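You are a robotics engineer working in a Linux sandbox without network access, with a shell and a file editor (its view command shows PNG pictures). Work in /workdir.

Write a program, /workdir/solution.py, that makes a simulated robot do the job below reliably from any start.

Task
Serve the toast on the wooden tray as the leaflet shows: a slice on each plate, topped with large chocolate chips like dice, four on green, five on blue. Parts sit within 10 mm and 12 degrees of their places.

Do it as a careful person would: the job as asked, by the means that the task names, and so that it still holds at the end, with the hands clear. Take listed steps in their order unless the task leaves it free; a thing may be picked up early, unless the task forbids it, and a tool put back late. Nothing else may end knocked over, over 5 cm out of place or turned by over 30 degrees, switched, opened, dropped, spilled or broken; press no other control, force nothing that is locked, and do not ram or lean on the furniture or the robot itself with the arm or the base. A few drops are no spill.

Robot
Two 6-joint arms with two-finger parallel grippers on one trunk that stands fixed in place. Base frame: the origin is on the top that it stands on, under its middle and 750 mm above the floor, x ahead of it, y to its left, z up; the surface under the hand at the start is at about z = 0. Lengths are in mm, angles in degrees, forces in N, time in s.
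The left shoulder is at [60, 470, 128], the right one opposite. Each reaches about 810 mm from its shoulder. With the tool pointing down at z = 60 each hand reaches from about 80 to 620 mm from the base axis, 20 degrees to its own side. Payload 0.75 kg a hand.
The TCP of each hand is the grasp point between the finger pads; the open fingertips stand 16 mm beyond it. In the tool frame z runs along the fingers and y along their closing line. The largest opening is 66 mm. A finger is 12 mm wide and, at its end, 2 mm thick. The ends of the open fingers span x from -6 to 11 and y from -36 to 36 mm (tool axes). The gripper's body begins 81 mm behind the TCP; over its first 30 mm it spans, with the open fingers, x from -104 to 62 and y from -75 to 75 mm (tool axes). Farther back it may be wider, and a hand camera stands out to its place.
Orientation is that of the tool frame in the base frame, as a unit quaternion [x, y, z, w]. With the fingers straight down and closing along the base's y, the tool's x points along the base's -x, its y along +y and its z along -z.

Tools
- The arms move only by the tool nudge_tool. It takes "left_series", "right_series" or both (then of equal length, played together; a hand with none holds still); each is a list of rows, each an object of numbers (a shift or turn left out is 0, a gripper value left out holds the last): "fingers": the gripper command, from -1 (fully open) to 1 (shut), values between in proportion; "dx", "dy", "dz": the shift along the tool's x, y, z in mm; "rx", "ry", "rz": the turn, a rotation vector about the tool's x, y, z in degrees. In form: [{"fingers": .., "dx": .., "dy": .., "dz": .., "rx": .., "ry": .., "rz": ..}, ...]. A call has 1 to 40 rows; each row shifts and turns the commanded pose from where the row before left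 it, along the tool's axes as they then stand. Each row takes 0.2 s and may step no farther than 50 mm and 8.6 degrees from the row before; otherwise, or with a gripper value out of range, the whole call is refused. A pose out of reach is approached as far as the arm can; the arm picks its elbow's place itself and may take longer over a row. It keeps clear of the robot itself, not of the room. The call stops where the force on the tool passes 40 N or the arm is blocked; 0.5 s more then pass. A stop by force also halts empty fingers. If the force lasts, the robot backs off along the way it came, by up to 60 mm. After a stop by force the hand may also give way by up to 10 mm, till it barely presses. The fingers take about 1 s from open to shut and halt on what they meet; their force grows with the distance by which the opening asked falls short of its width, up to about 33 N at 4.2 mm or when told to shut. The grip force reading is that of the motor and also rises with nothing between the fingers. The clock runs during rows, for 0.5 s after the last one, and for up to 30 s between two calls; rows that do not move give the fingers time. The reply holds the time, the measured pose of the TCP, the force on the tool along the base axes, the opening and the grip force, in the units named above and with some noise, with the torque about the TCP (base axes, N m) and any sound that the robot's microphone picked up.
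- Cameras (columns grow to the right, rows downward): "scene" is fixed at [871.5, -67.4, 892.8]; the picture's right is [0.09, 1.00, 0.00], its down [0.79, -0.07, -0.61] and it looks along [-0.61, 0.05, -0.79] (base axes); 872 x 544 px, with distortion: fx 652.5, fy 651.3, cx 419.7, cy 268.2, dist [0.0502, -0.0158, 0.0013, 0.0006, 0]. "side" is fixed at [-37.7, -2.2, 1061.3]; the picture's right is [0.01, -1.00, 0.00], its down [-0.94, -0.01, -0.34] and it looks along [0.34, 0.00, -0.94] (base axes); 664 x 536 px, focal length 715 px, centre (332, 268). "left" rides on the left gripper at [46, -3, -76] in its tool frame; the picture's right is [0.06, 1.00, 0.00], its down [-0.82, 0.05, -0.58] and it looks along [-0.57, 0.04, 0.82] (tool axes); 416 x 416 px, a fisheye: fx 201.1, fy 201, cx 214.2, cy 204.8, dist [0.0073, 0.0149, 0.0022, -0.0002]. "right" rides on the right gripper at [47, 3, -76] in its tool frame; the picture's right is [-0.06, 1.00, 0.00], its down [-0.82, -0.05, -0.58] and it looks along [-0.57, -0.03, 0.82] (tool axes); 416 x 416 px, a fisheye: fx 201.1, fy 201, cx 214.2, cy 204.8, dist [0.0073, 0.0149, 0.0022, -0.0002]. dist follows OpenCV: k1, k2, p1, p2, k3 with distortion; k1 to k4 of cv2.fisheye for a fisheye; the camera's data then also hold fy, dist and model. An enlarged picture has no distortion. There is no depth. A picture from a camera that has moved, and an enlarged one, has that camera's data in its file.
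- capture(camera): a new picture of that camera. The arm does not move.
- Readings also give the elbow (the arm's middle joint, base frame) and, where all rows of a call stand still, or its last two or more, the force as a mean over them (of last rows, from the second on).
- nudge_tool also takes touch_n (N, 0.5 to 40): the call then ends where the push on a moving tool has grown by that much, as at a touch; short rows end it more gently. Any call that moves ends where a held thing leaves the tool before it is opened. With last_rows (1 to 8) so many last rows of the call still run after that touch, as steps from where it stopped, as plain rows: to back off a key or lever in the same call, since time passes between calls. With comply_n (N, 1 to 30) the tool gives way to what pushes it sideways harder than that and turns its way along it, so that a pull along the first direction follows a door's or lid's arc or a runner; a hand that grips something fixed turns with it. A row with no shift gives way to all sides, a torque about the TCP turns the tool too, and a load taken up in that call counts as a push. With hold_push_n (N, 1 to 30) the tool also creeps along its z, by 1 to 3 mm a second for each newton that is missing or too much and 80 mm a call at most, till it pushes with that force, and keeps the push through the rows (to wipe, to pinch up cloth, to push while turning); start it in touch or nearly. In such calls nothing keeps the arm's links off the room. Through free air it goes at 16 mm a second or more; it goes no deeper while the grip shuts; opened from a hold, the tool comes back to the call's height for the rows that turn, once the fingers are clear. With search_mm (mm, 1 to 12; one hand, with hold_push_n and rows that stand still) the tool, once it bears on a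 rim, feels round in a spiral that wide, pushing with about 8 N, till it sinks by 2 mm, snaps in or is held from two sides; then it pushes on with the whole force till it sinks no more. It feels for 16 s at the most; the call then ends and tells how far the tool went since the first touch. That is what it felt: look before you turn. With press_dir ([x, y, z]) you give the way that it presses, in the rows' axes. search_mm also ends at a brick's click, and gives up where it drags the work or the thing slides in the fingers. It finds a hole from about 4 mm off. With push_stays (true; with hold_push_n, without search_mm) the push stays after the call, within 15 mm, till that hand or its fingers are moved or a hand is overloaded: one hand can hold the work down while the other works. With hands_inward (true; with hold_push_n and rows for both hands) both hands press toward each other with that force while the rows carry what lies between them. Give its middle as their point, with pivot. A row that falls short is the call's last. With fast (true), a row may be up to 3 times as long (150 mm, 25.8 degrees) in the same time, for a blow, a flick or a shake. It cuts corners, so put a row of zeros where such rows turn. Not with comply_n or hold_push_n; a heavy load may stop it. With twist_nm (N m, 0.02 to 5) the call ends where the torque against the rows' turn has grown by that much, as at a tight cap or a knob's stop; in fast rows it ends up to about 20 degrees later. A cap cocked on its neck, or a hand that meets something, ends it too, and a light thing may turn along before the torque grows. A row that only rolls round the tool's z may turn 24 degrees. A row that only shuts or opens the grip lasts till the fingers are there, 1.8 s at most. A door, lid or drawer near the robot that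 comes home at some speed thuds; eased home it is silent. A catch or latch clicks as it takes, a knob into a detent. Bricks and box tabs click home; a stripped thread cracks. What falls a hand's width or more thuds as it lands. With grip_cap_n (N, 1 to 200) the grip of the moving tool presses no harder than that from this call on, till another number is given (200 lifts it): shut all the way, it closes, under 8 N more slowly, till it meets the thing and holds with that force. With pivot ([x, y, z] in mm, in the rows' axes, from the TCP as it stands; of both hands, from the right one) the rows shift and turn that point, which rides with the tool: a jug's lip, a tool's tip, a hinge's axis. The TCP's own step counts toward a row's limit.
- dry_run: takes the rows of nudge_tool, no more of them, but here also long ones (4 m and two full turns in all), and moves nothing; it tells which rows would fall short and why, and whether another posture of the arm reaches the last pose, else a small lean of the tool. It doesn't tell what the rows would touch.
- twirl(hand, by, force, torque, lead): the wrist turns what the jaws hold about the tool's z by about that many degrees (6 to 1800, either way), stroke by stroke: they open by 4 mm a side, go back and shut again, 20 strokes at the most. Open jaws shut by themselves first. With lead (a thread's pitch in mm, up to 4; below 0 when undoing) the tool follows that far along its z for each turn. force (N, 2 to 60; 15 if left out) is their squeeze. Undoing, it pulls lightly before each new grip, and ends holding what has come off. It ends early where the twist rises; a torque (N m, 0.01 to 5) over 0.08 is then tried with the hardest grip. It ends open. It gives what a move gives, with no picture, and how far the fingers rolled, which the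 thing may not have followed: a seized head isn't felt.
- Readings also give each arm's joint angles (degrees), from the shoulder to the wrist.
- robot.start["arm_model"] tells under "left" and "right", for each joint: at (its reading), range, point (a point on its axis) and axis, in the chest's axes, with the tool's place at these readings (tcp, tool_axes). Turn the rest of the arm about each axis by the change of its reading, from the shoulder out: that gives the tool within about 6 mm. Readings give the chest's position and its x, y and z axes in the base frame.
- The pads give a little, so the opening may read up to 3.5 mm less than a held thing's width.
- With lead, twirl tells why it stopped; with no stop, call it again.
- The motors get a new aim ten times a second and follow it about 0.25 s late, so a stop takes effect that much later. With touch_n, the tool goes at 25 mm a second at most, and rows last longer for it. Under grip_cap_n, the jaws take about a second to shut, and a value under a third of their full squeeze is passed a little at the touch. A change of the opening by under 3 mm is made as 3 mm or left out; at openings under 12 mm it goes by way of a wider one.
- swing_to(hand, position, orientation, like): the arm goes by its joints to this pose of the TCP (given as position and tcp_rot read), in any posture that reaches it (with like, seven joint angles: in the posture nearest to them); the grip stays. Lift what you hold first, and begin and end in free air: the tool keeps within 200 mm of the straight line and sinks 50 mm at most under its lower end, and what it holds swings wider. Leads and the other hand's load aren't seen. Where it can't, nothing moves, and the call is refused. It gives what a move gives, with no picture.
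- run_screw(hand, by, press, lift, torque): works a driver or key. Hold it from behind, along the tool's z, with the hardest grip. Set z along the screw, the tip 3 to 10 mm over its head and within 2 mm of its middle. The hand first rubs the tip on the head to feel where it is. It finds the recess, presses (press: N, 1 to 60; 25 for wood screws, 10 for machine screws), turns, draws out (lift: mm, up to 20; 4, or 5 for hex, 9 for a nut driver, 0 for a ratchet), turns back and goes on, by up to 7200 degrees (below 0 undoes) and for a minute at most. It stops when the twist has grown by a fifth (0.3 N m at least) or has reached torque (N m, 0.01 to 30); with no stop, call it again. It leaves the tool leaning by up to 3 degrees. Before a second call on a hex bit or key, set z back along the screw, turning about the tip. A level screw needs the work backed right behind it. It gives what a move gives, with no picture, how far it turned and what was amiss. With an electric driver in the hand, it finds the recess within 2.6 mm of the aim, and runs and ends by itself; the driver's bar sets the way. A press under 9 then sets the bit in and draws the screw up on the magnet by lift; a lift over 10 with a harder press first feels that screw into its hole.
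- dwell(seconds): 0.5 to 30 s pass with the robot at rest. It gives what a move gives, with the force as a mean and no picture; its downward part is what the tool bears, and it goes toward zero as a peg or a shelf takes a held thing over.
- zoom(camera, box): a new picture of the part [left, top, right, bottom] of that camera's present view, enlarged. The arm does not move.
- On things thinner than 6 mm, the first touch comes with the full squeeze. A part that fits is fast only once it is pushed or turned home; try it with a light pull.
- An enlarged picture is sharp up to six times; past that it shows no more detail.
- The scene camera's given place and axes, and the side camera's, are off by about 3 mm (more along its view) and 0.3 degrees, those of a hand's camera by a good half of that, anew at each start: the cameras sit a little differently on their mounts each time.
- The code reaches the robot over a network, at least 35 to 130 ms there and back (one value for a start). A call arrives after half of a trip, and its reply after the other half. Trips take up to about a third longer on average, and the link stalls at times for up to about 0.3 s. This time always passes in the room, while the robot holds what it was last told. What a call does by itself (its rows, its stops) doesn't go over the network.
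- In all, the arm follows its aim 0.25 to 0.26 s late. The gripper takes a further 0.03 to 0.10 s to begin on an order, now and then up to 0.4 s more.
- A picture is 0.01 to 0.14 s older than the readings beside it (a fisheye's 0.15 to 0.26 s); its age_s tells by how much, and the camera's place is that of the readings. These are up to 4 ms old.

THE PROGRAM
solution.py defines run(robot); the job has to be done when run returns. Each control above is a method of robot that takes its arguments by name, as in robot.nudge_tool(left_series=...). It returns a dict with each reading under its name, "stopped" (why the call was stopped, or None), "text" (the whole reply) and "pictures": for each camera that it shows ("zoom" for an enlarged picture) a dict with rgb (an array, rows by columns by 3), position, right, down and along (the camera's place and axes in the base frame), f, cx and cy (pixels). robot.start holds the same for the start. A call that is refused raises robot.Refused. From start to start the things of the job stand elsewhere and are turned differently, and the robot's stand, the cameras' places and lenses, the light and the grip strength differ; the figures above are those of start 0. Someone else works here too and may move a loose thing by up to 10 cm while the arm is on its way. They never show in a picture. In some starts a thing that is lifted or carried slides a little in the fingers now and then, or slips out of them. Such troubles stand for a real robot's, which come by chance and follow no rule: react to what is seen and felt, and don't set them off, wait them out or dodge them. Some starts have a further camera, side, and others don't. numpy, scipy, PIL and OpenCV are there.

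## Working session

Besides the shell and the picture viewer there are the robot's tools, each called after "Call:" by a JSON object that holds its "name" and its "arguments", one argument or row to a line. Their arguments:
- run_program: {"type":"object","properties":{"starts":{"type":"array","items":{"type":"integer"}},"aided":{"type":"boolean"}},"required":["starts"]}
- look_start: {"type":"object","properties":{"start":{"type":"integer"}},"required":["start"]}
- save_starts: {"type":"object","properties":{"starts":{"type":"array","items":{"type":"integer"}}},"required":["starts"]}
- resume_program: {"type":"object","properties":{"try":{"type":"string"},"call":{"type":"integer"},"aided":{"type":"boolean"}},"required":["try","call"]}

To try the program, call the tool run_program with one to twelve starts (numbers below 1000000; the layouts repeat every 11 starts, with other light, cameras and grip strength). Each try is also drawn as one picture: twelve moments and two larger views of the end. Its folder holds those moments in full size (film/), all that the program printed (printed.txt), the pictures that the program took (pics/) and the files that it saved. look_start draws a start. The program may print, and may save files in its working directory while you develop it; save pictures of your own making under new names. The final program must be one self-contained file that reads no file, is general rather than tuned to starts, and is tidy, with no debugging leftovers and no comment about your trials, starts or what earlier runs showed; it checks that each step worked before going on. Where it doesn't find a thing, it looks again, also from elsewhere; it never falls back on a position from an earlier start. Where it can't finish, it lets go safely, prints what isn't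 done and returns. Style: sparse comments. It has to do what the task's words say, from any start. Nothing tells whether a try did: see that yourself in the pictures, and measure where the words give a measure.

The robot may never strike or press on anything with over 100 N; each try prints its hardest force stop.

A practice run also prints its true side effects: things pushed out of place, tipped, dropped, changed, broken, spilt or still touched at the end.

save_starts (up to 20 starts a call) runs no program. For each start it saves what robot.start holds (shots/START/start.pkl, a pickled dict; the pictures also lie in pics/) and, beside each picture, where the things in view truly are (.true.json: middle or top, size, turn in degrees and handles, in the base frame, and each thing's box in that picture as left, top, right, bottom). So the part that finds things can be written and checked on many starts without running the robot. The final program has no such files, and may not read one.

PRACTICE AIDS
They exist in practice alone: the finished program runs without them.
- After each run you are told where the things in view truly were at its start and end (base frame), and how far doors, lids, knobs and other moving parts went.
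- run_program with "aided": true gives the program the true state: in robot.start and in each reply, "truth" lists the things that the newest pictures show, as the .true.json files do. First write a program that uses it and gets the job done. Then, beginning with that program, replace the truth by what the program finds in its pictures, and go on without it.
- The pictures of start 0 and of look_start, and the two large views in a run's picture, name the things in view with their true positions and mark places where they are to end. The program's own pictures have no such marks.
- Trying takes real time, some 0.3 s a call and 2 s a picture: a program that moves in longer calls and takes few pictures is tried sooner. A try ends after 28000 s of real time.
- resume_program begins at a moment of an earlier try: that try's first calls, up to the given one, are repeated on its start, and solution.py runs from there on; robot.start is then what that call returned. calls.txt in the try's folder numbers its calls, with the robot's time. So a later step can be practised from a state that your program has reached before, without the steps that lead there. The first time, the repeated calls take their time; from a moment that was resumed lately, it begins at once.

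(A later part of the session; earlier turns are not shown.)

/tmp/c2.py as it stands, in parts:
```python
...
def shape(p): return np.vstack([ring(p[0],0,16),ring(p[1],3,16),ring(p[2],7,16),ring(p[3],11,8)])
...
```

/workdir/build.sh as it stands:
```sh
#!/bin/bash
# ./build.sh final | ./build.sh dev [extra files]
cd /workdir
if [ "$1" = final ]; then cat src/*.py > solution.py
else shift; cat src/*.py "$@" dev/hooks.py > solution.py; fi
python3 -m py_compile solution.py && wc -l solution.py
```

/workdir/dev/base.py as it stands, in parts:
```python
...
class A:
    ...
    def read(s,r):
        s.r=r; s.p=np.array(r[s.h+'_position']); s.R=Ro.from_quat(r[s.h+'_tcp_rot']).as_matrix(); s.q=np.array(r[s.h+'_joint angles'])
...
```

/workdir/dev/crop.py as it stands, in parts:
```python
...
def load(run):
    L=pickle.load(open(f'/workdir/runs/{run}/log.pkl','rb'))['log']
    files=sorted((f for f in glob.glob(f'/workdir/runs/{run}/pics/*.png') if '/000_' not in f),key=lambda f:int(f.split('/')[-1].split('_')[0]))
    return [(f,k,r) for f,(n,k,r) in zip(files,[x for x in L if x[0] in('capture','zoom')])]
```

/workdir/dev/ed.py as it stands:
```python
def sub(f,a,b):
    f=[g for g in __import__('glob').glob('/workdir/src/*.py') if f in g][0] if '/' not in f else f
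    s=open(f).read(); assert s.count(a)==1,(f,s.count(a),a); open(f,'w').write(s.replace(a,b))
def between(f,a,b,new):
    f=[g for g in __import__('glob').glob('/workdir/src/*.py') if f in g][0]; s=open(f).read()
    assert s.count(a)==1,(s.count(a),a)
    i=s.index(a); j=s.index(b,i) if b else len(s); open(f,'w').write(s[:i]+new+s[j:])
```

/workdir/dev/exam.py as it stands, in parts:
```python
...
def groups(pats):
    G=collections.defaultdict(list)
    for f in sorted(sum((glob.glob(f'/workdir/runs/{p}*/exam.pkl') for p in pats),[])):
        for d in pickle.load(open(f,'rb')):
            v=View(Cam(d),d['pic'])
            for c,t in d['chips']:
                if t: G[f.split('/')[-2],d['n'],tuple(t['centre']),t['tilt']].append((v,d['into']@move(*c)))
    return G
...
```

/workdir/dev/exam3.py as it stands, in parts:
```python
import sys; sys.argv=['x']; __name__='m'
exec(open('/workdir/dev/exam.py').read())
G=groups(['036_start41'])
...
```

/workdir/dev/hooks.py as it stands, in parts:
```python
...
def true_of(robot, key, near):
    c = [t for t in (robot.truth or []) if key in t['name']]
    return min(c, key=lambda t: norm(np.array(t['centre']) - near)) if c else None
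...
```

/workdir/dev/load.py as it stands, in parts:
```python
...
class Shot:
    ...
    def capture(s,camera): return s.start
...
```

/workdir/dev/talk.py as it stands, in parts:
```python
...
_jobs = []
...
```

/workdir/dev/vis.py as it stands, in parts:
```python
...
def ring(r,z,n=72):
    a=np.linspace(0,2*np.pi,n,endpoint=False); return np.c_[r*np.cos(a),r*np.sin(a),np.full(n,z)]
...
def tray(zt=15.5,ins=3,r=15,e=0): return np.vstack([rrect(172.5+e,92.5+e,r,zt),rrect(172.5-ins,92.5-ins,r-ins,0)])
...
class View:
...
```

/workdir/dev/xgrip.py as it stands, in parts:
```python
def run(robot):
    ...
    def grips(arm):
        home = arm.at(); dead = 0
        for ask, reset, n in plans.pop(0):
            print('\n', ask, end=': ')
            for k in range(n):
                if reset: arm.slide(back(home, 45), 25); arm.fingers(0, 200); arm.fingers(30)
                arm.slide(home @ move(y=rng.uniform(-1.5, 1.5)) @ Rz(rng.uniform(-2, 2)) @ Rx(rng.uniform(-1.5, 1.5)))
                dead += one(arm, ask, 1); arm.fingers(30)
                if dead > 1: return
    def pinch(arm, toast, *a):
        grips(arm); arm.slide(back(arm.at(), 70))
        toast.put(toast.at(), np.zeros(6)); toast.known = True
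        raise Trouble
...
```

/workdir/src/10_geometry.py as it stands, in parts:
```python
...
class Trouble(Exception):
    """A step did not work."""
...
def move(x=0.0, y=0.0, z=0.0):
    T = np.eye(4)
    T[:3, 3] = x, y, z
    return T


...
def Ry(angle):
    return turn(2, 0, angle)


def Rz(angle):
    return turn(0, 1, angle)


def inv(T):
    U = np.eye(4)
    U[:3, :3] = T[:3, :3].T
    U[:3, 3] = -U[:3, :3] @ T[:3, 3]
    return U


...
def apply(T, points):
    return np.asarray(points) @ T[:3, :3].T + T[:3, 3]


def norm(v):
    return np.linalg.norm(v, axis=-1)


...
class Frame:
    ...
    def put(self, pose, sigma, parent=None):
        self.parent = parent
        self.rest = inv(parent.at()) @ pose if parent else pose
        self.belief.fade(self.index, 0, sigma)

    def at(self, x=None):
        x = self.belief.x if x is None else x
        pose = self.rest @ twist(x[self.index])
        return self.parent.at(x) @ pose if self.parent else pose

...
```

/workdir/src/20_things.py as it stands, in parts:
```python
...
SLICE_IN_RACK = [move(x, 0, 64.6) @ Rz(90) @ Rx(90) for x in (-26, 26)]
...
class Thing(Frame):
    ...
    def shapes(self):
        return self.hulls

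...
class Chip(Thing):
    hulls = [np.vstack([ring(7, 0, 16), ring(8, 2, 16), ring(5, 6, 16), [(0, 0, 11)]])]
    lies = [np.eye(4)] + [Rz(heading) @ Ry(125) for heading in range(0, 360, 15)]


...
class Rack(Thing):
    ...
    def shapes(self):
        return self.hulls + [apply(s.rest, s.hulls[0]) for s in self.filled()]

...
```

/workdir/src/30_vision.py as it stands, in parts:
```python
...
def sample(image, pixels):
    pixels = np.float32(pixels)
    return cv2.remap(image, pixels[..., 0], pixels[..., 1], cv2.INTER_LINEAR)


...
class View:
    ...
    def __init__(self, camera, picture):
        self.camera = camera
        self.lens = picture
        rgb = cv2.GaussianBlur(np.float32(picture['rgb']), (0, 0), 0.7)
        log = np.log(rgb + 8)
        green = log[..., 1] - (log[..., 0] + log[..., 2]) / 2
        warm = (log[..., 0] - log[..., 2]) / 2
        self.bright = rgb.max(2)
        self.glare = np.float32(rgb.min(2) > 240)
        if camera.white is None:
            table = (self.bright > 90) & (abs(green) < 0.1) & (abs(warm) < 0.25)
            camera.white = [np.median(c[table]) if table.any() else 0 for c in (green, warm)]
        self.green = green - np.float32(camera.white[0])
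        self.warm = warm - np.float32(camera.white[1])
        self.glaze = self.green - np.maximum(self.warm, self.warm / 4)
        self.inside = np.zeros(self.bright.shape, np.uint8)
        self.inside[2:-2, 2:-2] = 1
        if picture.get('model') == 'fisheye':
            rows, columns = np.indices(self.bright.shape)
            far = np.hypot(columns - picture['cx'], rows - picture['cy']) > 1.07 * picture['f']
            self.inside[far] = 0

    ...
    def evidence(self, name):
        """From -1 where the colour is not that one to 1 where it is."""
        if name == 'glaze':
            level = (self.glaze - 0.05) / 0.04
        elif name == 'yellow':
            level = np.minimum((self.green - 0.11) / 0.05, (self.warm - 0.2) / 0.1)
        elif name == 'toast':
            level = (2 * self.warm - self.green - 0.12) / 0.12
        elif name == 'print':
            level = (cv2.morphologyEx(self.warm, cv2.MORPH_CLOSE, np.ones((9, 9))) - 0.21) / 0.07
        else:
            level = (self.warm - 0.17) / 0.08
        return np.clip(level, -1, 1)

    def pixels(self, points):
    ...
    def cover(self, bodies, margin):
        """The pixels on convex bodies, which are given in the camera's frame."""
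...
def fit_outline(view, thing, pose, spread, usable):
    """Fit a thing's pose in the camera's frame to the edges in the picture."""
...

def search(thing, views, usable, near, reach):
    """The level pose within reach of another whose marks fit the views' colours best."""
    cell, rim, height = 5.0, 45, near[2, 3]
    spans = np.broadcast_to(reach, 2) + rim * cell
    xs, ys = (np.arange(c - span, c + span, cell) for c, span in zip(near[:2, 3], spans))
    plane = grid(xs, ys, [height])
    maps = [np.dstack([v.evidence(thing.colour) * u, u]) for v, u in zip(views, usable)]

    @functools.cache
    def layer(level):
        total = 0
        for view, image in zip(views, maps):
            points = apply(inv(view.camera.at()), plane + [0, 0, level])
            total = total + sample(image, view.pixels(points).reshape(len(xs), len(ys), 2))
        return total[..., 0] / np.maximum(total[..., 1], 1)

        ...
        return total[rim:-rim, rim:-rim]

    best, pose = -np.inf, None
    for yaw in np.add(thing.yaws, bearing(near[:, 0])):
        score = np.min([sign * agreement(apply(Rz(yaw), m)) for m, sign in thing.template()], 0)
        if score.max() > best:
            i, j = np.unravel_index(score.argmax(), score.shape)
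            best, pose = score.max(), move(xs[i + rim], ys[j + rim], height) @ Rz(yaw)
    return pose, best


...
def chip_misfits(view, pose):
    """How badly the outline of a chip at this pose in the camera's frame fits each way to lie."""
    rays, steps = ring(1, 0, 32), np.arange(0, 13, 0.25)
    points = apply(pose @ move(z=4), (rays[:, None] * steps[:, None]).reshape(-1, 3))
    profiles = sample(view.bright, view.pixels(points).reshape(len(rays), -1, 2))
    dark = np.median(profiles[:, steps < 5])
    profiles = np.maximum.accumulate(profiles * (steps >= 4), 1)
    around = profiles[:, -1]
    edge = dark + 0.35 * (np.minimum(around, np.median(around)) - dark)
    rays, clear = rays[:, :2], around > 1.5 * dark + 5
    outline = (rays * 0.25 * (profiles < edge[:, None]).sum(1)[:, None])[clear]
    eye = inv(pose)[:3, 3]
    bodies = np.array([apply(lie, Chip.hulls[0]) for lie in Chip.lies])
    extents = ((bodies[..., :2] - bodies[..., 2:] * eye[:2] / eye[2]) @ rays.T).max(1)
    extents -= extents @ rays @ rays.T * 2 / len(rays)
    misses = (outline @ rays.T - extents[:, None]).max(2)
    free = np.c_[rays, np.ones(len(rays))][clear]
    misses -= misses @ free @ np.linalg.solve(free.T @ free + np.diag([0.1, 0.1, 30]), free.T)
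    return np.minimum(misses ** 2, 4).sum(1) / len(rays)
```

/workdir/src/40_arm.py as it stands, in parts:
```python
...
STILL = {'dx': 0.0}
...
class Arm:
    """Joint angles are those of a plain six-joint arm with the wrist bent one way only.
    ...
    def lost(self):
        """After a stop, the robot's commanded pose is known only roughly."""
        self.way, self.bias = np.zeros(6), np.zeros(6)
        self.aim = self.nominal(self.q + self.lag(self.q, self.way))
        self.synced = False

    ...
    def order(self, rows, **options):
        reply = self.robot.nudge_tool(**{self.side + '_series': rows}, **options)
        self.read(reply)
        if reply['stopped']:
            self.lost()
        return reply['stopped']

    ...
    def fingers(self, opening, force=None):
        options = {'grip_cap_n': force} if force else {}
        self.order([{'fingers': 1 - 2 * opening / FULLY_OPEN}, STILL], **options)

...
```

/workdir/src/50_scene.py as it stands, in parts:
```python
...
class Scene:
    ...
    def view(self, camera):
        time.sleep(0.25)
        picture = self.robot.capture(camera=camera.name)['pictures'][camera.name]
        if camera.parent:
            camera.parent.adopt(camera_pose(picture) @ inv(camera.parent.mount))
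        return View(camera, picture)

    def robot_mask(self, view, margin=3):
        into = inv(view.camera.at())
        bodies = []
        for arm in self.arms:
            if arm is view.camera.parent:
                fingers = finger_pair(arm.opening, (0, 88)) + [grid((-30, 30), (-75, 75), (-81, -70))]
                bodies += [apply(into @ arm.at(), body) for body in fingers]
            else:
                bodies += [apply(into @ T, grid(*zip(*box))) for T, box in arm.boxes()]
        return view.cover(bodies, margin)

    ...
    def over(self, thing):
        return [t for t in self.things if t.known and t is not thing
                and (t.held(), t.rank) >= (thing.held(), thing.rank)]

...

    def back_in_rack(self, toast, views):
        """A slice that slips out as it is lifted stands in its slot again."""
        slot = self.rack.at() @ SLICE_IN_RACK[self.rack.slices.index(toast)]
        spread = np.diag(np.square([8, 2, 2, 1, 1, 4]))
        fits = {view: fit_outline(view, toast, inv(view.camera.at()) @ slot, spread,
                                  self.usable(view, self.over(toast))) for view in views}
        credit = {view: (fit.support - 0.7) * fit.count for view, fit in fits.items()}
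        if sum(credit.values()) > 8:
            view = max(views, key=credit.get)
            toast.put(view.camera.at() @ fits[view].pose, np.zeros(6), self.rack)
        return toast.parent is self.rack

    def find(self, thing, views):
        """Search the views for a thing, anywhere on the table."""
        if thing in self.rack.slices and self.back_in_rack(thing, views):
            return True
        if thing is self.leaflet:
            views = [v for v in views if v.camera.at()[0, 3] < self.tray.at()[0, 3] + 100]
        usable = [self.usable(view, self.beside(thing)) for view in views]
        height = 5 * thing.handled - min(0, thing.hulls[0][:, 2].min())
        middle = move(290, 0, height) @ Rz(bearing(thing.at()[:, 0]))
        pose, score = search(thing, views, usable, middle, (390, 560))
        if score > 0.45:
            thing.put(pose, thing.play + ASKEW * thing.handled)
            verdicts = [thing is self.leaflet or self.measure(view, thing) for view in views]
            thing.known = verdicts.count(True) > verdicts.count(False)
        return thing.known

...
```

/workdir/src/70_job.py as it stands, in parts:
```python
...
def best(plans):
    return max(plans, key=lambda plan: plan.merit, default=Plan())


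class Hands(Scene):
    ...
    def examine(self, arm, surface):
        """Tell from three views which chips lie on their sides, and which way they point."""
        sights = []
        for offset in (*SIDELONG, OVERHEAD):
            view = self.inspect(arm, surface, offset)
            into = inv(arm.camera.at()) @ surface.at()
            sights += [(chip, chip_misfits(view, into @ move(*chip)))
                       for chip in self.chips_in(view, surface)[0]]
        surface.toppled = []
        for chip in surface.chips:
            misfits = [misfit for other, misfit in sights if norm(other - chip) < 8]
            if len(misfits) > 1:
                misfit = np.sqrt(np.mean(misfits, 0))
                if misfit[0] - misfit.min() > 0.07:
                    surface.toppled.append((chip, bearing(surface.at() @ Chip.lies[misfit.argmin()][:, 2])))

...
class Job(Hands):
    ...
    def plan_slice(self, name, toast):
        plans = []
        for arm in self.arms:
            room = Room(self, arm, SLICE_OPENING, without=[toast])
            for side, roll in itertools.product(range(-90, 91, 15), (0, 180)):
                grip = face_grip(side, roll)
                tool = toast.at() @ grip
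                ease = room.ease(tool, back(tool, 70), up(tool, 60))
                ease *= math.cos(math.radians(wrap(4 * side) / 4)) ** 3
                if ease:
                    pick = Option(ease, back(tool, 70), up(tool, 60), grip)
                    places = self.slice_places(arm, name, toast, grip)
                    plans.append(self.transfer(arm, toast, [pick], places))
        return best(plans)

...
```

View /workdir/pics/m.png

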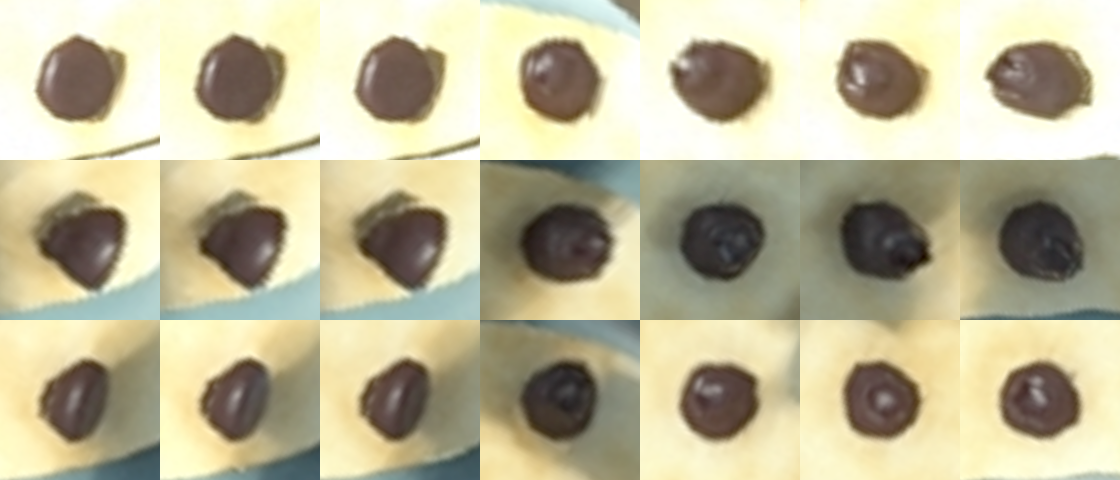

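```bash
cd /workdir && cat > dev/exam4.py <<'E'
import sys; A=sys.argv[1:]; sys.argv=['x']; __name__='m'
exec(open('/workdir/dev/exam.py').read())
from scipy.optimize import minimize
G=groups(A); G={k:g for k,g in G.items() if len(g)>1 and not(k[0]=='035_start36' and k[3]>30)}
R=ring(1,0,32); rays=R[:,:2]
def prep(view,pose,kk,lev):
    steps=np.arange(0,13,.25)
    points=apply(pose@move(z=4),(R[:,None]*steps[:,None]).reshape(-1,3))
    if not hasattr(view,'G'): view.G=cv2.GaussianBlur(np.float32(view.lens['rgb']),(0,0),.7)[...,1]
    profiles=sample(np.float32(view.bright*np.exp(kk*view.green)),view.pixels(points).reshape(32,-1,2))
    dark=np.median(profiles[:,steps<5]); profiles=np.maximum.accumulate(profiles*(steps>=4),1); around=profiles[:,-1]
    edge=dark+lev*(np.minimum(around,np.median(around))-dark); clear=around>1.5*dark+5
    outline=(rays*.25*(profiles<edge[:,None]).sum(1)[:,None])[clear]; eye=inv(pose)[:3,3]
    free=np.c_[rays,np.ones(32)][clear]
    return outline@rays.T,eye,np.eye(clear.sum())-free@np.linalg.solve(free.T@free+np.diag([.1,.1,30]),free.T)
C=np.eye(32)-rays@rays.T/16
def scores(D,x):
    hull=np.vstack([ring(x[0],0,16),ring(x[1],x[2],16),ring(x[3],x[4],16),ring(x[5],x[6],4)])
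    bodies=np.array([hull]+[apply(Rz(h)@Ry(10*x[7]),hull) for h in range(0,360,15)]); S={}
    for k,g in D.items():
        ms=[]
        for o,eye,P in g:
            ext=((bodies[...,:2]-bodies[...,2:]*eye[:2]/eye[2])@rays.T).max(1)@C
            ms.append(np.minimum(((o-ext[:,None]).max(2)@P)**2,4).sum(1)/32)
        m=np.sqrt(np.mean(ms,0)); S[k]=m[0],m[1:].min()
    return np.array([S[k] for k in S if k[3]<30]),np.array([S[k] for k in S if k[3]>=30])
def rep(D,x):
    u,t=scores(D,x); print(np.round(x,1),'rms',u[:,0].mean().round(2),t[:,1].mean().round(2),'up',np.round(100*np.percentile(u[:,0]-u[:,1],[50,90,98,100])),'top',np.round(100*np.sort(t[:,0]-t[:,1])[:8]),flush=True)
for kk,lev in ((3,.35),(3,.22)):
    D={k:[prep(*a,kk,lev) for a in g] for k,g in G.items()}
    x=np.array([7,8,2,5,6,.01,11,12.5]); rep(D,x)
    ups=[k for k in D if k[3]<30][::5]; D2={k:D[k] for k in D if k in ups or k[3]>=30}
    def f(x): u,t=scores(D2,x); return u[:,0].mean()+t[:,1].mean()
    x=minimize(f,x,method='Nelder-Mead',options=dict(maxfev=300,initial_simplex=np.vstack([x,x+np.eye(8)]))).x; rep(D,x)
E
time python3 dev/exam4.py 035 036
```

```text
[ 7.   8.   2.   5.   6.   0.  11.  12.5] rms 0.49 0.61 up [-22.  -5.   1.   7.] top [ 5.  6.  7. 20. 21. 23. 27. 27.]
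[ 7.   7.7  2.9  5.6  7.4 -0.1 10.7 12. ] rms 0.37 0.48 up [-15.  -4.   2.   4.] top [ 9. 11. 13. 21. 27. 29. 31. 31.]
[ 7.   8.   2.   5.   6.   0.  11.  12.5] rms 0.56 0.55 up [-12.   3.  12.  14.] top [28. 30. 31. 32. 33. 36. 43. 46.]
[ 6.7  7.2  2.4  4.9  6.9  0.6  9.5 12.1] rms 0.38 0.51 up [-16.  -5.   1.   8.] top [12. 13. 14. 19. 24. 25. 25. 34.]
real	0m12.499s
user	0m12.167s
sys	0m0.499s
```

```bash
cd /workdir && python3 - <<'E'
s=open('dev/exam4.py').read()
s=s.replace("hull=np.vstack([ring(x[0],0,16),ring(x[1],x[2],16),ring(x[3],x[4],16),ring(x[5],x[6],4)])","hull=np.vstack([ring(x[0],0,16),ring(x[1],x[2],16),ring(x[3],x[4],16),ring(x[5],x[6],8),ring(x[8],x[9],16)])")
s=s[:s.index('for kk,lev in')]+'''
for kk,lev in ((3,.35),(3,.28),(4,.3),(2,.28)):
    D={k:[prep(*a,kk,lev) for a in g] for k,g in G.items()}
    x=np.array([3,7.8,3.5,4.5,8,1,11.5,12.5,7,1.5]); rep(D,x)
    ups=[k for k in D if k[3]<30][::3]; D2={k:D[k] for k in D if k in ups or k[3]>=30}
    def f(x): u,t=scores(D2,x); return u[:,0].mean()+t[:,1].mean()
    x=minimize(f,x,method='Nelder-Mead',options=dict(maxfev=900,initial_simplex=np.vstack([x,x+np.eye(10)]))).x; rep(D,x)
'''
open('dev/exam4.py','w').write(s)
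E
time python3 dev/exam4.py 035 036
```

```text
[ 3.   7.8  3.5  4.5  8.   1.  11.5 12.5  7.   1.5] rms 0.46 0.59 up [-20.  -4.   1.   5.] top [ 9.  9. 11. 21. 24. 25. 28. 29.]
[ 6.6  7.6  3.7  5.5  7.8  2.2 10.  12.   7.4  1.1] rms 0.37 0.47 up [-15.  -4.   3.   5.] top [11. 14. 15. 21. 28. 31. 33. 35.]
[ 3.   7.8  3.5  4.5  8.   1.  11.5 12.5  7.   1.5] rms 0.46 0.54 up [-16.  -1.   6.   9.] top [20. 20. 23. 26. 30. 31. 33. 37.]
[ 6.6  7.2  3.8  5.2  7.4  0.  10.5 12.1  7.3  1.1] rms 0.37 0.48 up [-15.  -6.   2.   4.] top [12. 14. 15. 19. 32. 32. 33. 35.]
[ 3.   7.8  3.5  4.5  8.   1.  11.5 12.5  7.   1.5] rms 0.45 0.54 up [-17.  -3.   4.   7.] top [17. 17. 22. 26. 30. 31. 33. 36.]
[ 6.6  7.2  3.8  5.3  7.5  1.6  9.9 12.   7.4  1.1] rms 0.37 0.46 up [-15.  -5.   3.   4.] top [11. 14. 15. 20. 32. 34. 35. 36.]
[ 3.   7.8  3.5  4.5  8.   1.  11.5 12.5  7.   1.5] rms 0.47 0.57 up [-16.   0.   5.   8.] top [15. 16. 19. 22. 26. 30. 33. 35.]
[ 6.9  7.   4.1  5.6  6.7  2.5  9.4 12.1  7.4  1.8] rms 0.37 0.5 up [-15.  -5.   1.   2.] top [10. 13. 14. 16. 25. 25. 27. 29.]
real	1m37.795s
user	1m37.505s
sys	0m0.424s
```

```bash
cd /workdir && python3 - <<'E'
exec(open('/workdir/dev/ed.py').read())
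sub('20_',"ring(8, 2, 16), ring(5, 6, 16), [(0, 0, 11)]","ring(7.3, 3.5, 16), ring(5.2, 7.4, 16), [(0, 0, 10.5)]")
sub('20_',"Ry(125)","Ry(121)")
sub('30_',"""    profiles = sample(view.bright, view.pixels(points).reshape(len(rays), -1, 2))
""","""    lightness = view.bright * np.exp(3 * view.green)
    profiles = sample(lightness, view.pixels(points).reshape(len(rays), -1, 2))
""")
sub('30_',"edge = dark + 0.35 *","edge = dark + 0.28 *")
sub('70_',"misfit.min() > 0.07","misfit.min() > 0.08")
E
python3 dev/exam.py 035 036 | cut -c1-100 | sed -n '1p;8,14p;22,24p'
python3 - <<'E'
import pickle,glob
for f in sorted(glob.glob('/workdir/runs/0[123]*/log.pkl')):
    try: L=pickle.load(open(f,'rb'))['log']
    except Exception as e: continue
    M=[x for x in L if x[0]=='nudge_tool' and isinstance(x[2],dict)]
    for i,(n,k,r) in enumerate(M):
        h='left' if 'left_series' in k else 'right'; rows=k[h+'_series']
        if r['stopped'] and len(rows)>2: print(f.split('/')[-2],i,len(rows),r['stopped'][:60],M[i-1][2][h+'_position'],r[h+'_position'],M[i-1][2][h+'_opening'],r[h+'_opening'])
E
ls runs | grep -c "02[3-9]\|03[256]"
```

```text
103 up [-32. -11.  -4.   6.] rms [28. 38. 48. 56.] views Counter({3: 109, 2: 13, 1: 1})
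('035_start37', 1, (372.0, 5.0, 35.0), 129) [ 10.  58. 300.]
('036_start41', 0, (276.0, 104.0, 35.0), 130) [ 33.  74. 300.]
('036_start41', 0, (219.0, 99.0, 34.0), 129) [ 14.  72. 300.]
('036_start41', 1, (243.0, -81.0, 35.0), 127) [ 17.  78. 300.]
('036_start41', 1, (266.0, -104.0, 34.0), 123) [ 31.  85. 300.]
('036_start41', 2, (219.0, 100.0, 34.0), 129) [ 15.  70. 300.]
('036_start41', 3, (265.0, -104.0, 34.0), 123) [ 35.  82. 300.]
('035_start36', 0, (152.0, -20.0, 35.0), 1) [  6.  54. 300.]
('036_start42', 1, (271.0, -48.0, 35.0), 1) [  3.  43. 300.]
('035_start36', 4, (152.0, -20.0, 35.0), 1) [  3.  51. 300.]
015_start1 197 7 stopped in row 4 (right hand): the held thing left the tool; [479.0, -226.1, 26.9] [479.0, -226.2, 53.1] 13.7 0.0
023_start3 18 40 stopped in row 16 (left hand): the held thing left the tool; [262.0, 356.9, 72.6] [287.9, 282.9, 158.0] 2.2 0.0
029_start20 197 9 stopped in row 4 (right hand): the held thing left the tool; [368.7, -298.8, 23.3] [367.4, -298.9, 38.4] 14.3 0.0
029_start20 305 9 stopped in row 4 (right hand): the held thing left the tool; [395.1, -349.1, 26.2] [395.5, -348.1, 43.1] 14.5 0.0
029_start21 162 6 stopped in row 6 (right hand): the held thing left the tool; [360.3, 2.7, 100.7] [363.5, 3.3, 60.7] 13.4 0.0
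029_start21 189 9 stopped in row 4 (right hand): the held thing left the tool; [487.8, -383.1, 29.0] [488.3, -383.3, 45.6] 9.2 0.0
029_start23 137 9 stopped in row 4 (right hand): the held thing left the tool; [510.7, -238.8, 28.8] [510.7, -239.3, 44.4] 14.3 3.4
029_start24 260 9 stopped in row 4 (right hand): the held thing left the tool; [526.7, -408.3, 23.3] [523.6, -406.9, 38.5] 14.4 0.0
029_start24 284 9 stopped in row 4 (right hand): the held thing left the tool; [507.3, -387.0, 25.0] [506.8, -386.2, 40.1] 13.8 0.0
029_start24 308 9 stopped in row 3 (right hand): the held thing left the tool; [531.7, -411.9, 25.7] [532.9, -410.8, 39.1] 13.2 0.0
029_start26 230 23 stopped in row 21 (right hand): the held thing left the tool [425.5, -295.7, 66.8] [375.6, -11.2, 95.4] 15.6 0.0
032_start31 162 36 stopped in row 13 (right hand): the held thing left the tool [356.3, -338.1, 60.4] [375.3, -233.1, 78.1] 15.2 0.0
032_start34 131 9 stopped in row 4 (right hand): the held thing left the tool; [480.7, -226.5, 26.5] [479.6, -228.1, 41.2] 14.8 0.0
032_start34 241 9 stopped in row 4 (right hand): the held thing left the tool; [567.8, -276.4, 25.8] [566.3, -276.9, 43.6] 14.4 0.0
035_start38 309 9 stopped in row 3 (left hand): the held thing left the tool;  [179.6, 101.2, 36.8] [178.1, 103.0, 51.5] 12.2 0.0
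036_start39 23 6 stopped in row 6 (left hand): the held thing left the tool;  [256.1, 41.2, 88.9] [256.5, 40.3, 49.5] 2.7 0.0
49
```

```bash
cd /workdir && python3 - <<'E'
import pickle,glob,numpy as np,collections
from scipy.spatial.transform import Rotation as R
C=collections.defaultdict(list)
for f in sorted(glob.glob('/workdir/runs/0[23]*/log.pkl')):
    nm=f.split('/')[-2]
    if nm[:3] not in '026 027 028 029 032 035 036': continue
    M=[x for x in pickle.load(open(f,'rb'))['log'] if x[0]=='nudge_tool' and isinstance(x[2],dict)]; o=[]
    for i,(n,k,r) in enumerate(M):
        h='left' if 'left_series' in k else 'right'; rows=k[h+'_series']
        if 'fingers' in rows[0] and 11.35<33*(1-rows[0]['fingers'])<11.45:
            o.append(h[0]+str(round(np.degrees(np.arccos(-R.from_quat(r[h+'_tcp_rot']).as_matrix()[2,2])))))
    C[int(nm[9:])%11].append(nm[9:]+':'+','.join(o[:3]))
for k in sorted(C): print(k,*C[k])
E
sed -i 's/plans = \[\[.*$/plans = [[(10.3, 1, 14)], [(10.3, 1, 14)]]/; s/one(arm, ask, 1)/one(arm, ask, 2 if plans else 2.6)/' dev/xgrip.py && ./build.sh dev dev/xgrip.py; sed -i 's/def pinch(arm, toast, \*a):/def pinch(arm, toast, *a, **k):/' dev/xgrip.py; ./build.sh dev dev/xgrip.py
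```

```text
0 0:l89,l89 22: 0:l74,l88 22:l89,l89 33:l74,l88
1 12:l17,l31 12:l17 12:l17,l31 23:l17,l31 34:l17,l31
2 2:l74,l74 13:l14,l2 24:l14,l2 24:l14,l2 35:l90,l74
3 14:l16,l3 25:l16,l3
4 4:r79 4:l12,l4 4:l12,l3 26:l12,l12 37:l12,l12
5 16:l15,l1 16:l16,l0 27:l15,l0 38:l15,l0
6 6:l20,l20 28:l20,l20 39:
7 7:l17,l3 7:l17,l2 29:l17,l17,l2 40:l17,l3
8 19:l16,l32 30:l16,l31 41:l16,l31
9 9:l16,l77 20:l16,l32 31:l16,l32 42:l16,l32
10 10:l88,l87 21:l88,l86 21:l88,l87 32:l89,l88
1987 solution.py
1987 solution.py
```

Call:
{"name": "run_program", "arguments": {
  "starts": [40,12,41],
  "aided": true
}}

```text
start 40: the program ran to its end; ended at 356 s after 239 calls; force stops 0; side effects: none; picture: runs/045_start40/film.png
truly, at the start (base frame, mm): wooden tray middle [286.0, 20.0, 9.0], turned 174.0 degrees; green plate middle [214.0, 306.0, 10.0], turned 174.0 degrees; toast slice middle [377.0, 262.0, 67.0], turned -84.0 degrees; large chocolate chip middle [458.0, -332.0, 10.0], turned -89.0 degrees; large chocolate chip middle [490.0, -307.0, 10.0], turned -42.0 degrees; large chocolate chip middle [491.0, -266.0, 10.0], turned 5.0 degrees; large chocolate chip middle [459.0, -240.0, 10.0], turned 52.0 degrees; blue plate middle [147.0, -254.0, 10.0], turned 90.0 degrees; toast slice middle [428.0, 268.0, 67.0], turned -84.0 degrees; large chocolate chip middle [419.0, -249.0, 10.0], turned 99.0 degrees; large chocolate chip middle [401.0, -286.0, 10.0], turned 146.0 degrees; large chocolate chip middle [418.0, -323.0, 10.0], turned -167.0 degrees; large chocolate chip middle [461.0, -296.0, 10.0], turned -120.0 degrees; large chocolate chip middle [434.0, -276.0, 10.0], turned -73.0 degrees; wide yellow dish middle [448.0, -286.0, 16.0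], turned -89.0 degrees; wooden toast stand middle [403.0, 265.0, 28.0], turned -84.0 degrees
truly, at the end (base frame, mm): wooden tray middle [286.0, 20.0, 9.0], turned 174.0 degrees; green plate middle [214.0, 306.0, 10.0], turned 174.0 degrees; toast slice middle [374.0, 263.0, 67.0], turned -85.0 degrees; large chocolate chip middle [458.0, -332.0, 10.0], turned -89.0 degrees; large chocolate chip middle [490.0, -307.0, 10.0], turned -42.0 degrees; large chocolate chip middle [491.0, -266.0, 10.0], turned 5.0 degrees; large chocolate chip middle [459.0, -240.0, 10.0], turned 52.0 degrees; blue plate middle [147.0, -254.0, 10.0], turned 90.0 degrees; toast slice middle [428.0, 269.0, 67.0], turned -86.0 degrees; large chocolate chip middle [419.0, -249.0, 10.0], turned 99.0 degrees; large chocolate chip middle [401.0, -286.0, 10.0], turned 146.0 degrees; large chocolate chip middle [418.0, -323.0, 10.0], turned -167.0 degrees; large chocolate chip middle [461.0, -296.0, 10.0], turned -120.0 degrees; large chocolate chip middle [434.0, -276.0, 10.0], turned -73.0 degrees; wooden toast stand middle [402.0, 265.0, 28.0], turned -85.0 degrees; leaflet middle [617.0, 80.0, 133.0], turned -89.0 degrees

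 10.3: 11.8/0.8 11.8/1.1 11.8/1.5 11.8/1.5 11.8/1.1 11.8/1.1 11.8/1.5 11.8/1.4 11.8/1.9 11.8/1.4 11.8/0.8 STOPPED 113 stopped in row 1 (left hand): the held thing left the tool; the commanded pose is now the measured one
K9.9/11,12.9/0 STOPPED 120 stopped in row 1 (left hand): the held thing left the tool; the commanded pose is now the measured one
K10.3/16,11.0/2 K9.1/6,10.6/1 

 10.3: STOPPED 146 stopped in row 2 (left hand): the held thing left the tool; the commanded pose is now the measured one
K10.6/6,11.8/2 STOPPED 153 stopped in row 2 (left hand): the held thing left the tool; the commanded pose is now the measured one
K10.6/5,11.8/3 STOPPED 159 stopped in row 2 (left hand): the held thing left the tool; the commanded pose is now the measured one
11.0/2.5 STOPPED 166 stopped in row 2 (left hand): the held thing left the tool; the commanded pose is now the measured one
K11.8/2,11.4/2 STOPPED 174 stopped in row 1 (left hand): the held thing left the tool; the commanded pose is now the measured one
K10.6/5,11.4/3 STOPPED 180 stopped in row 2 (left hand): the held thing left the tool; the commanded pose is now the measured one
STOPPED 181 stopped in row 2 (left hand): the held thing left the tool; the commanded pose is now the measured one
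K8.0/14,9.9/2 K9.1/5,10.3/0 K9.1/4,10.3/1 K9.1/6,9.9/1 K9.1/5,10.6/0 11.0/0.0 K9.1/5,10.3/1 K9.1/5,10.3/1 11.0/0.1 
calls 239 pics 14 time 355.8

start 12: the program ran to its end; ended at 263 s after 161 calls; force stops 0; side effects: none; picture: runs/045_start12/film.png
truly, at the start (base frame, mm): wooden tray middle [281.0, 12.0, 9.0], turned 83.0 degrees; green plate middle [158.0, 305.0, 10.0], turned 86.0 degrees; toast slice middle [351.0, 328.0, 67.0], turned -94.0 degrees; large chocolate chip middle [567.0, -281.0, 10.0], turned -52.0 degrees; large chocolate chip middle [578.0, -242.0, 10.0], turned -5.0 degrees; large chocolate chip middle [553.0, -209.0, 10.0], turned 42.0 degrees; large chocolate chip middle [512.0, -208.0, 10.0], turned 89.0 degrees; blue plate middle [148.0, -307.0, 10.0], turned -19.0 degrees; toast slice middle [403.0, 325.0, 67.0], turned -94.0 degrees; large chocolate chip middle [486.0, -239.0, 10.0], turned 136.0 degrees; large chocolate chip middle [494.0, -279.0, 10.0], turned -177.0 degrees; large chocolate chip middle [530.0, -298.0, 10.0], turned -130.0 degrees; large chocolate chip middle [548.0, -251.0, 10.0], turned -83.0 degrees; large chocolate chip middle [514.0, -251.0, 10.0], turned -36.0 degrees; leaflet middle [569.0, 142.0, 133.0], turned -92.0 degrees; wooden toast stand middle [377.0, 326.0, 28.0], turned -94.0 degrees
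truly, at the end (base frame, mm): wooden tray middle [281.0, 12.0, 9.0], turned 83.0 degrees; green plate middle [158.0, 305.0, 10.0], turned 86.0 degrees; toast slice middle [351.0, 327.0, 67.0], turned -93.0 degrees; large chocolate chip middle [567.0, -281.0, 10.0], turned -52.0 degrees; large chocolate chip middle [578.0, -242.0, 10.0], turned -5.0 degrees; large chocolate chip middle [553.0, -209.0, 10.0], turned 42.0 degrees; large chocolate chip middle [512.0, -208.0, 10.0], turned 89.0 degrees; blue plate middle [148.0, -307.0, 10.0], turned -19.0 degrees; toast slice middle [403.0, 325.0, 67.0], turned -93.0 degrees; large chocolate chip middle [486.0, -239.0, 10.0], turned 136.0 degrees; large chocolate chip middle [494.0, -279.0, 10.0], turned -177.0 degrees; large chocolate chip middle [530.0, -298.0, 10.0], turned -130.0 degrees; large chocolate chip middle [548.0, -251.0, 10.0], turned -83.0 degrees; large chocolate chip middle [514.0, -251.0, 10.0], turned -36.0 degrees; wooden toast stand middle [379.0, 326.0, 28.0], turned -93.0 degrees; leaflet middle [569.0, 142.0, 133.0], turned -92.0 degrees

 10.3: 11.6/2.0 11.6/1.2 11.6/1.1 11.6/1.5 11.6/1.6 11.6/1.4 11.6/1.6 11.6/1.8 11.6/1.1 STOPPED 97 stopped in row 2 (left hand): the held thing left the tool; the commanded pose is now the measured one
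K10.6/2,10.9/3 STOPPED 105 stopped in row 2 (left hand): the held thing left the tool; the commanded pose is now the measured one
K11.6/2,7.6/17 K9.9/2,9.6/2 10.9/0.0 10.9/0.1 

 10.3: STOPPED 144 stopped in row 2 (left hand): the held thing left the tool; the commanded pose is now the measured one
K7.3/16,10.6/0 K10.2/0,10.6/0 10.9/0.1 
calls 161 pics 14 time 262.8

start 41: the program ran to its end; ended at 362 s after 238 calls; force stops 0; side effects: none; picture: runs/045_start41/film.png
truly, at the start (base frame, mm): wooden tray middle [245.0, 0.0, 9.0], turned -90.0 degrees; green plate middle [18.0, 178.0, 10.0], turned -17.0 degrees; toast slice middle [334.0, 283.0, 67.0], turned -94.0 degrees; large chocolate chip middle [378.0, -335.0, 10.0], turned -81.0 degrees; large chocolate chip middle [407.0, -305.0, 10.0], turned -34.0 degrees; large chocolate chip middle [402.0, -265.0, 10.0], turned 13.0 degrees; large chocolate chip middle [367.0, -244.0, 10.0], turned 60.0 degrees; blue plate middle [123.0, -274.0, 10.0], turned 179.0 degrees; toast slice middle [386.0, 280.0, 67.0], turned -94.0 degrees; large chocolate chip middle [329.0, -257.0, 10.0], turned 107.0 degrees; large chocolate chip middle [316.0, -296.0, 10.0], turned 154.0 degrees; large chocolate chip middle [338.0, -330.0, 10.0], turned -159.0 degrees; large chocolate chip middle [377.0, -299.0, 10.0], turned -112.0 degrees; large chocolate chip middle [347.0, -282.0, 10.0], turned -65.0 degrees; wide yellow dish middle [362.0, -290.0, 16.0], turned -81.0 degrees; leaflet middle [572.0, 28.0, 133.0], turned -90.0 degrees
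truly, at the end (base frame, mm): wooden tray middle [245.0, 0.0, 9.0], turned -90.0 degrees; green plate middle [18.0, 178.0, 10.0], turned -17.0 degrees; toast slice middle [333.0, 285.0, 67.0], turned -95.0 degrees; large chocolate chip middle [378.0, -335.0, 10.0], turned -81.0 degrees; large chocolate chip middle [407.0, -305.0, 10.0], turned -34.0 degrees; large chocolate chip middle [402.0, -265.0, 10.0], turned 13.0 degrees; large chocolate chip middle [367.0, -244.0, 10.0], turned 60.0 degrees; blue plate middle [123.0, -274.0, 10.0], turned 179.0 degrees; toast slice middle [385.0, 279.0, 67.0], turned -95.0 degrees; large chocolate chip middle [329.0, -257.0, 10.0], turned 107.0 degrees; large chocolate chip middle [316.0, -296.0, 10.0], turned 154.0 degrees; large chocolate chip middle [338.0, -330.0, 10.0], turned -159.0 degrees; large chocolate chip middle [377.0, -299.0, 10.0], turned -112.0 degrees; large chocolate chip middle [347.0, -282.0, 10.0], turned -65.0 degrees; wooden toast stand middle [359.0, 282.0, 28.0], turned -95.0 degrees; leaflet middle [572.0, 28.0, 133.0], turned -90.0 degrees

 10.3: 11.6/1.8 11.4/1.7 11.6/1.4 11.4/2.1 11.4/1.6 11.4/1.8 11.4/1.6 11.6/1.9 STOPPED 91 stopped in row 1 (left hand): the held thing left the tool; the commanded pose is now the measured one
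10.4/4.9 11.4/1.7 11.4/2.0 11.4/1.5 11.4/1.5 11.6/1.6 

 10.3: 11.4/1.6 11.4/1.6 STOPPED 159 stopped in row 1 (left hand): the held thing left the tool; the commanded pose is now the measured one
10.4/4.5 11.4/1.9 11.4/1.8 11.4/2.0 11.2/2.7 11.4/2.3 11.6/1.8 11.4/1.4 11.4/1.9 11.2/2.6 11.4/1.4 11.4/2.0 
calls 238 pics 14 time 361.8
```

```bash
cd /workdir; python3 - <<'E'
import cv2,numpy as np
a=cv2.imread('runs/036_start40/film.png'); b=cv2.imread('runs/036_start39/film.png'); print(a.shape)
h=a.shape[0]
cv2.imwrite('pics/m.png',np.vstack([a[int(h*.56):],b[int(h*.56):]]))
E
cat runs/036_start40/printed.txt runs/036_start39/printed.txt | cut -c1-200
```

```text
(1000, 1280, 3)
slice on the blue plate: the slice has not come along; looking again
Stopped: not found: slice
Not done: slice on the blue plate, chip 1 on green, chip 2 on green, chip 3 on green, chip 4 on green, chip 1 on blue, chip 2 on blue, chip 3 on blue, chip 4 on blue, chip 5 on blue
END plate 1.6 slice 3.9/2.4 y1 z23 chips 386.2/389.1 t0 | plate 1.5 slice 162.2/163.5 y1 z23 chips 299.1/389.1 t0
calls 179 pics 59 time 338.2
STOPPED 42 stopped in row 6 (left hand): the held thing left the tool; the commanded pose is now the measured one
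green plate on the tray: stopped in row 6 (left hand): the held thing left the tool; the commanded pose is now the measured one; looking again
Stopped: not found: green plate
Not done: green plate on the tray, blue plate on the tray, slice on the green plate, slice on the blue plate, chip 1 on green, chip 2 on green, chip 3 on green, chip 4 on green, chip 1 on blue, chip 2
END plate 17.7 slice 320.6/337.8 y-95 z67 chips 468.3/568.8 t0 | plate 301.8 slice 225.1/528.7 y-95 z67 chips 381.2/568.8 t0
calls 95 pics 40 time 175.7
```

View /workdir/pics/m.png

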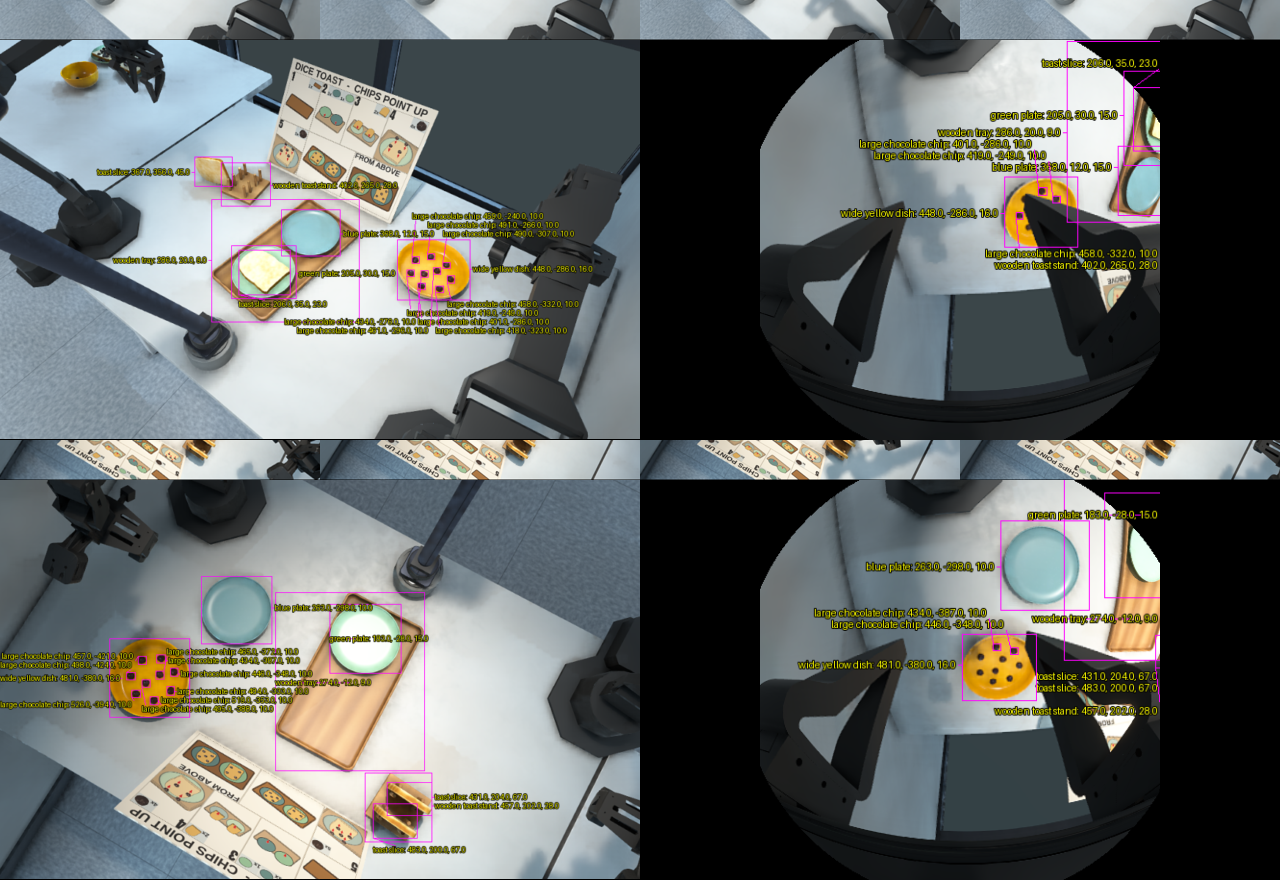

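```bash
cd /workdir && python3 - <<'E'
exec(open('/workdir/dev/ed.py').read())
sub('30_','''def search(thing, views, usable, near, reach):
    """The level pose within reach of another whose marks fit the views' colours best."""''','''def search(thing, views, usable, near, reach, frame=move()):
    """The pose near another, level in the frame, whose marks fit the views' colours best."""''')
sub('30_',"points = apply(inv(view.camera.at()), plane + [0, 0, level])","points = apply(inv(view.camera.at()) @ frame, plane + [0, 0, level])")
sub('30_',"    return pose, best\n","    return frame @ pose, best\n")
sub('30_',"level = (self.glaze - 0.05) / 0.04","level = (self.glaze - 0.05 + 0.08 * self.on_tray) / 0.04")
sub('30_',"        self.inside = np.zeros(self.bright.shape, np.uint8)\n","        self.on_tray = 0\n        self.inside = np.zeros(self.bright.shape, np.uint8)\n")
sub('50_',"""        return View(camera, picture)
""","""        view = View(camera, picture)
        if self.tray.known:
            view.on_tray = np.float32(view.cover(self.bodies(view, [self.tray]), 0))
        return view

    def bodies(self, view, things):
        return [apply(inv(view.camera.at()) @ t.at(), hull) for t in things for hull in t.shapes()]
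""")
sub('50_',"""        into = inv(view.camera.at())
        bodies = [apply(into @ t.at(), hull) for t in hidden_by for hull in t.shapes()]
        return view.inside > (view.cover(bodies, 4) | self.robot_mask(view))""","""        return view.inside > (view.cover(self.bodies(view, hidden_by), 4) | self.robot_mask(view))""")
between('50_',"    def back_in_rack","    def find(",'''    def back_in_rack(self, toast, views):
        """A slice that slips out as it is lifted stands in its slot again, or rolls along it."""
        slot = self.rack.at() @ SLICE_IN_RACK[self.rack.slices.index(toast)]
        usable = [self.usable(view, self.over(toast)) for view in views]
        rolled = search(toast, views, usable, move(y=-10), (150, 25), slot)[0]
        spread, most = np.diag(np.square([8, 4, 2, 1, 1, 6])), 8
        for pose in [slot] + [rolled @ Rz(roll) for roll in range(0, 360, 90)]:
            fits = [fit_outline(view, toast, inv(view.camera.at()) @ pose, spread, mask)
                    for view, mask in zip(views, usable)]
            credit = [(fit.support - 0.7) * fit.count for fit in fits]
            if sum(credit) > most:
                most, i = sum(credit), np.argmax(credit)
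                toast.put(views[i].camera.at() @ fits[i].pose, np.zeros(6), self.rack)
        return toast.parent is self.rack

''')
E
cat dev/ed.py; grep -n "def find" -B3 -A3 src/50_scene.py
cat > dev/xslip.py <<'E'

_rng = np.random.default_rng(int(time.time() * 1000) % 100000)
DROP = {Plate: (1, 45), Slice: (2, 45), Chip: (0, 45)}
_left = {}; _done = collections.Counter(); _send0 = Arm.send
def _send(arm, rows):
    t = arm.load
    if not t or _done[type(t)] >= DROP[type(t)][0] or _left.get(t) == 'done': return _send0(arm, rows)
    n = _left.setdefault(t, int(_rng.uniform(4, DROP[type(t)][1])))
    if n >= len(rows): _left[t] -= len(rows); return _send0(arm, rows)
    _done[type(t)] += 1; _left[t] = 'done' if type(t) is not Chip else 100 + n
    o = arm.opening; F = lambda o: 1 - o / 33
    arm.order(rows[:n] + [dict(rows[n], fingers=F(o + 5)), STILL, STILL, STILL]); arm.fingers(11.3 * (type(t) is Slice)); arm.lost()
    s = _jobs[0]; tr = []
    for c in s.fixed + [arm.camera]:
        s.robot.capture(camera=c.name); tr.append(true_of(s.robot, t.name, t.at()[:3, 3]))
    u = min((u for u in tr if u), key=lambda u: norm(u['centre'] - t.at()[:3, 3]), default=None)
    print('DROP', len(s.robot.log), t.name, t.at()[:3, 3].round(), 'op', arm.opening, u and (u['centre'], u['tilt']))
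    raise Trouble('left')
Arm.send = _send
if not DROP[Chip][0]:
    CHIP_PLACES = {'green': [], 'blue': []}; Job.check_slices = lambda s: None; run = _run0
E
./build.sh dev dev/talk.py dev/xslip.py
python3 - <<'E'
exec(open('/workdir/dev/ed.py').read())
sub('70_',"itertools.product(range(-90, 91, 15), (0, 180))","itertools.product(range(-180, 180, 15), (0, 180))")
E
./build.sh dev dev/talk.py dev/xslip.py; cat dev/m1.py; timeout 300 python3 dev/m1.py 0 | tail -5
```

```text
def sub(f,a,b):
    f=[g for g in __import__('glob').glob('/workdir/src/*.py') if f in g][0] if '/' not in f else f
    s=open(f).read(); assert s.count(a)==1,(f,s.count(a),a); open(f,'w').write(s.replace(a,b))
def between(f,a,b,new):
    f=[g for g in __import__('glob').glob('/workdir/src/*.py') if f in g][0]; s=open(f).read()
    assert s.count(a)==1,(s.count(a),a)
    i=s.index(a); j=s.index(b,i) if b else len(s); open(f,'w').write(s[:i]+new+s[j:])
136-                toast.put(views[i].camera.at() @ fits[i].pose, np.zeros(6), self.rack)
137-        return toast.parent is self.rack
138-
139:    def find(self, thing, views):
140-        """Search the views for a thing, anywhere on the table."""
141-        if thing in self.rack.slices and self.back_in_rack(thing, views):
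142-            return True
2071 solution.py
2071 solution.py
exec(open('/workdir/dev/mock.py').read())
def _chips(s,view,surface):
    if surface is s.dish and not hasattr(s,'filled'):
        s.filled=1; surface.chips=[np.r_[47*np.cos(a),47*np.sin(a),4.2] for a in np.arange(7)*2*np.pi/7]+[np.r_[17,0,4.2],np.r_[-17,0,4.2]]
    if isinstance(surface,Slice) and s.chip.rest[2,3]>5 and not s.chip.held():
        p=apply(inv(surface.at())@s.chip.rest,TIP); p[2]=6; surface.chips.append(p)
Scene.chips_in=lambda s,v,t:([],None); Scene.sight_chips=_chips; Scene.sight_fingers=lambda s,v:None; Scene.view=lambda s,c:None; Hands.survey=lambda s:None
_c=Hands.carry
def carry(s,arm,places):
    r=_c(s,arm,places); p=[o for o in places if o.terms is r][0]
    print(f'{arm.side[0]}:{arm.load.name[:5]} {p.ease:.2f}', r if isinstance(r,tuple) else f'{180-tilt(r):.0f}',end=' | '); return r
Hands.carry=carry
for n in (map(int,sys.argv[1:]) if sys.argv[1:] else range(11)):
    j=world(n); t0=time.time(); j.plates['green'].hues=[1]; j.plates['blue'].hues=[0]
    try: j.serve()
    except Trouble as e: print('FAIL',e)
    print(f'\n== {n} end {j.end} rows {j.left.rows+j.right.rows} {time.time()-t0:.1f}s')
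l:green 0.82 45 | r:blue  0.54 45 | l:slice 0.42 (0, 45) | l:slice 0.73 (180, 37) | r:chip 0.58 12 | r:chip 0.62 0 | r:chip 0.73 24 | r:chip 0.59 12 | r:chip 0.74 0 | r:chip 0.75 0 | r:chip 0.79 0 | r:chip 0.69 0 | r:chip 0.73 0 | FAIL the right arm has no clear way

== 0 end 180 rows 1662 22.8s
```

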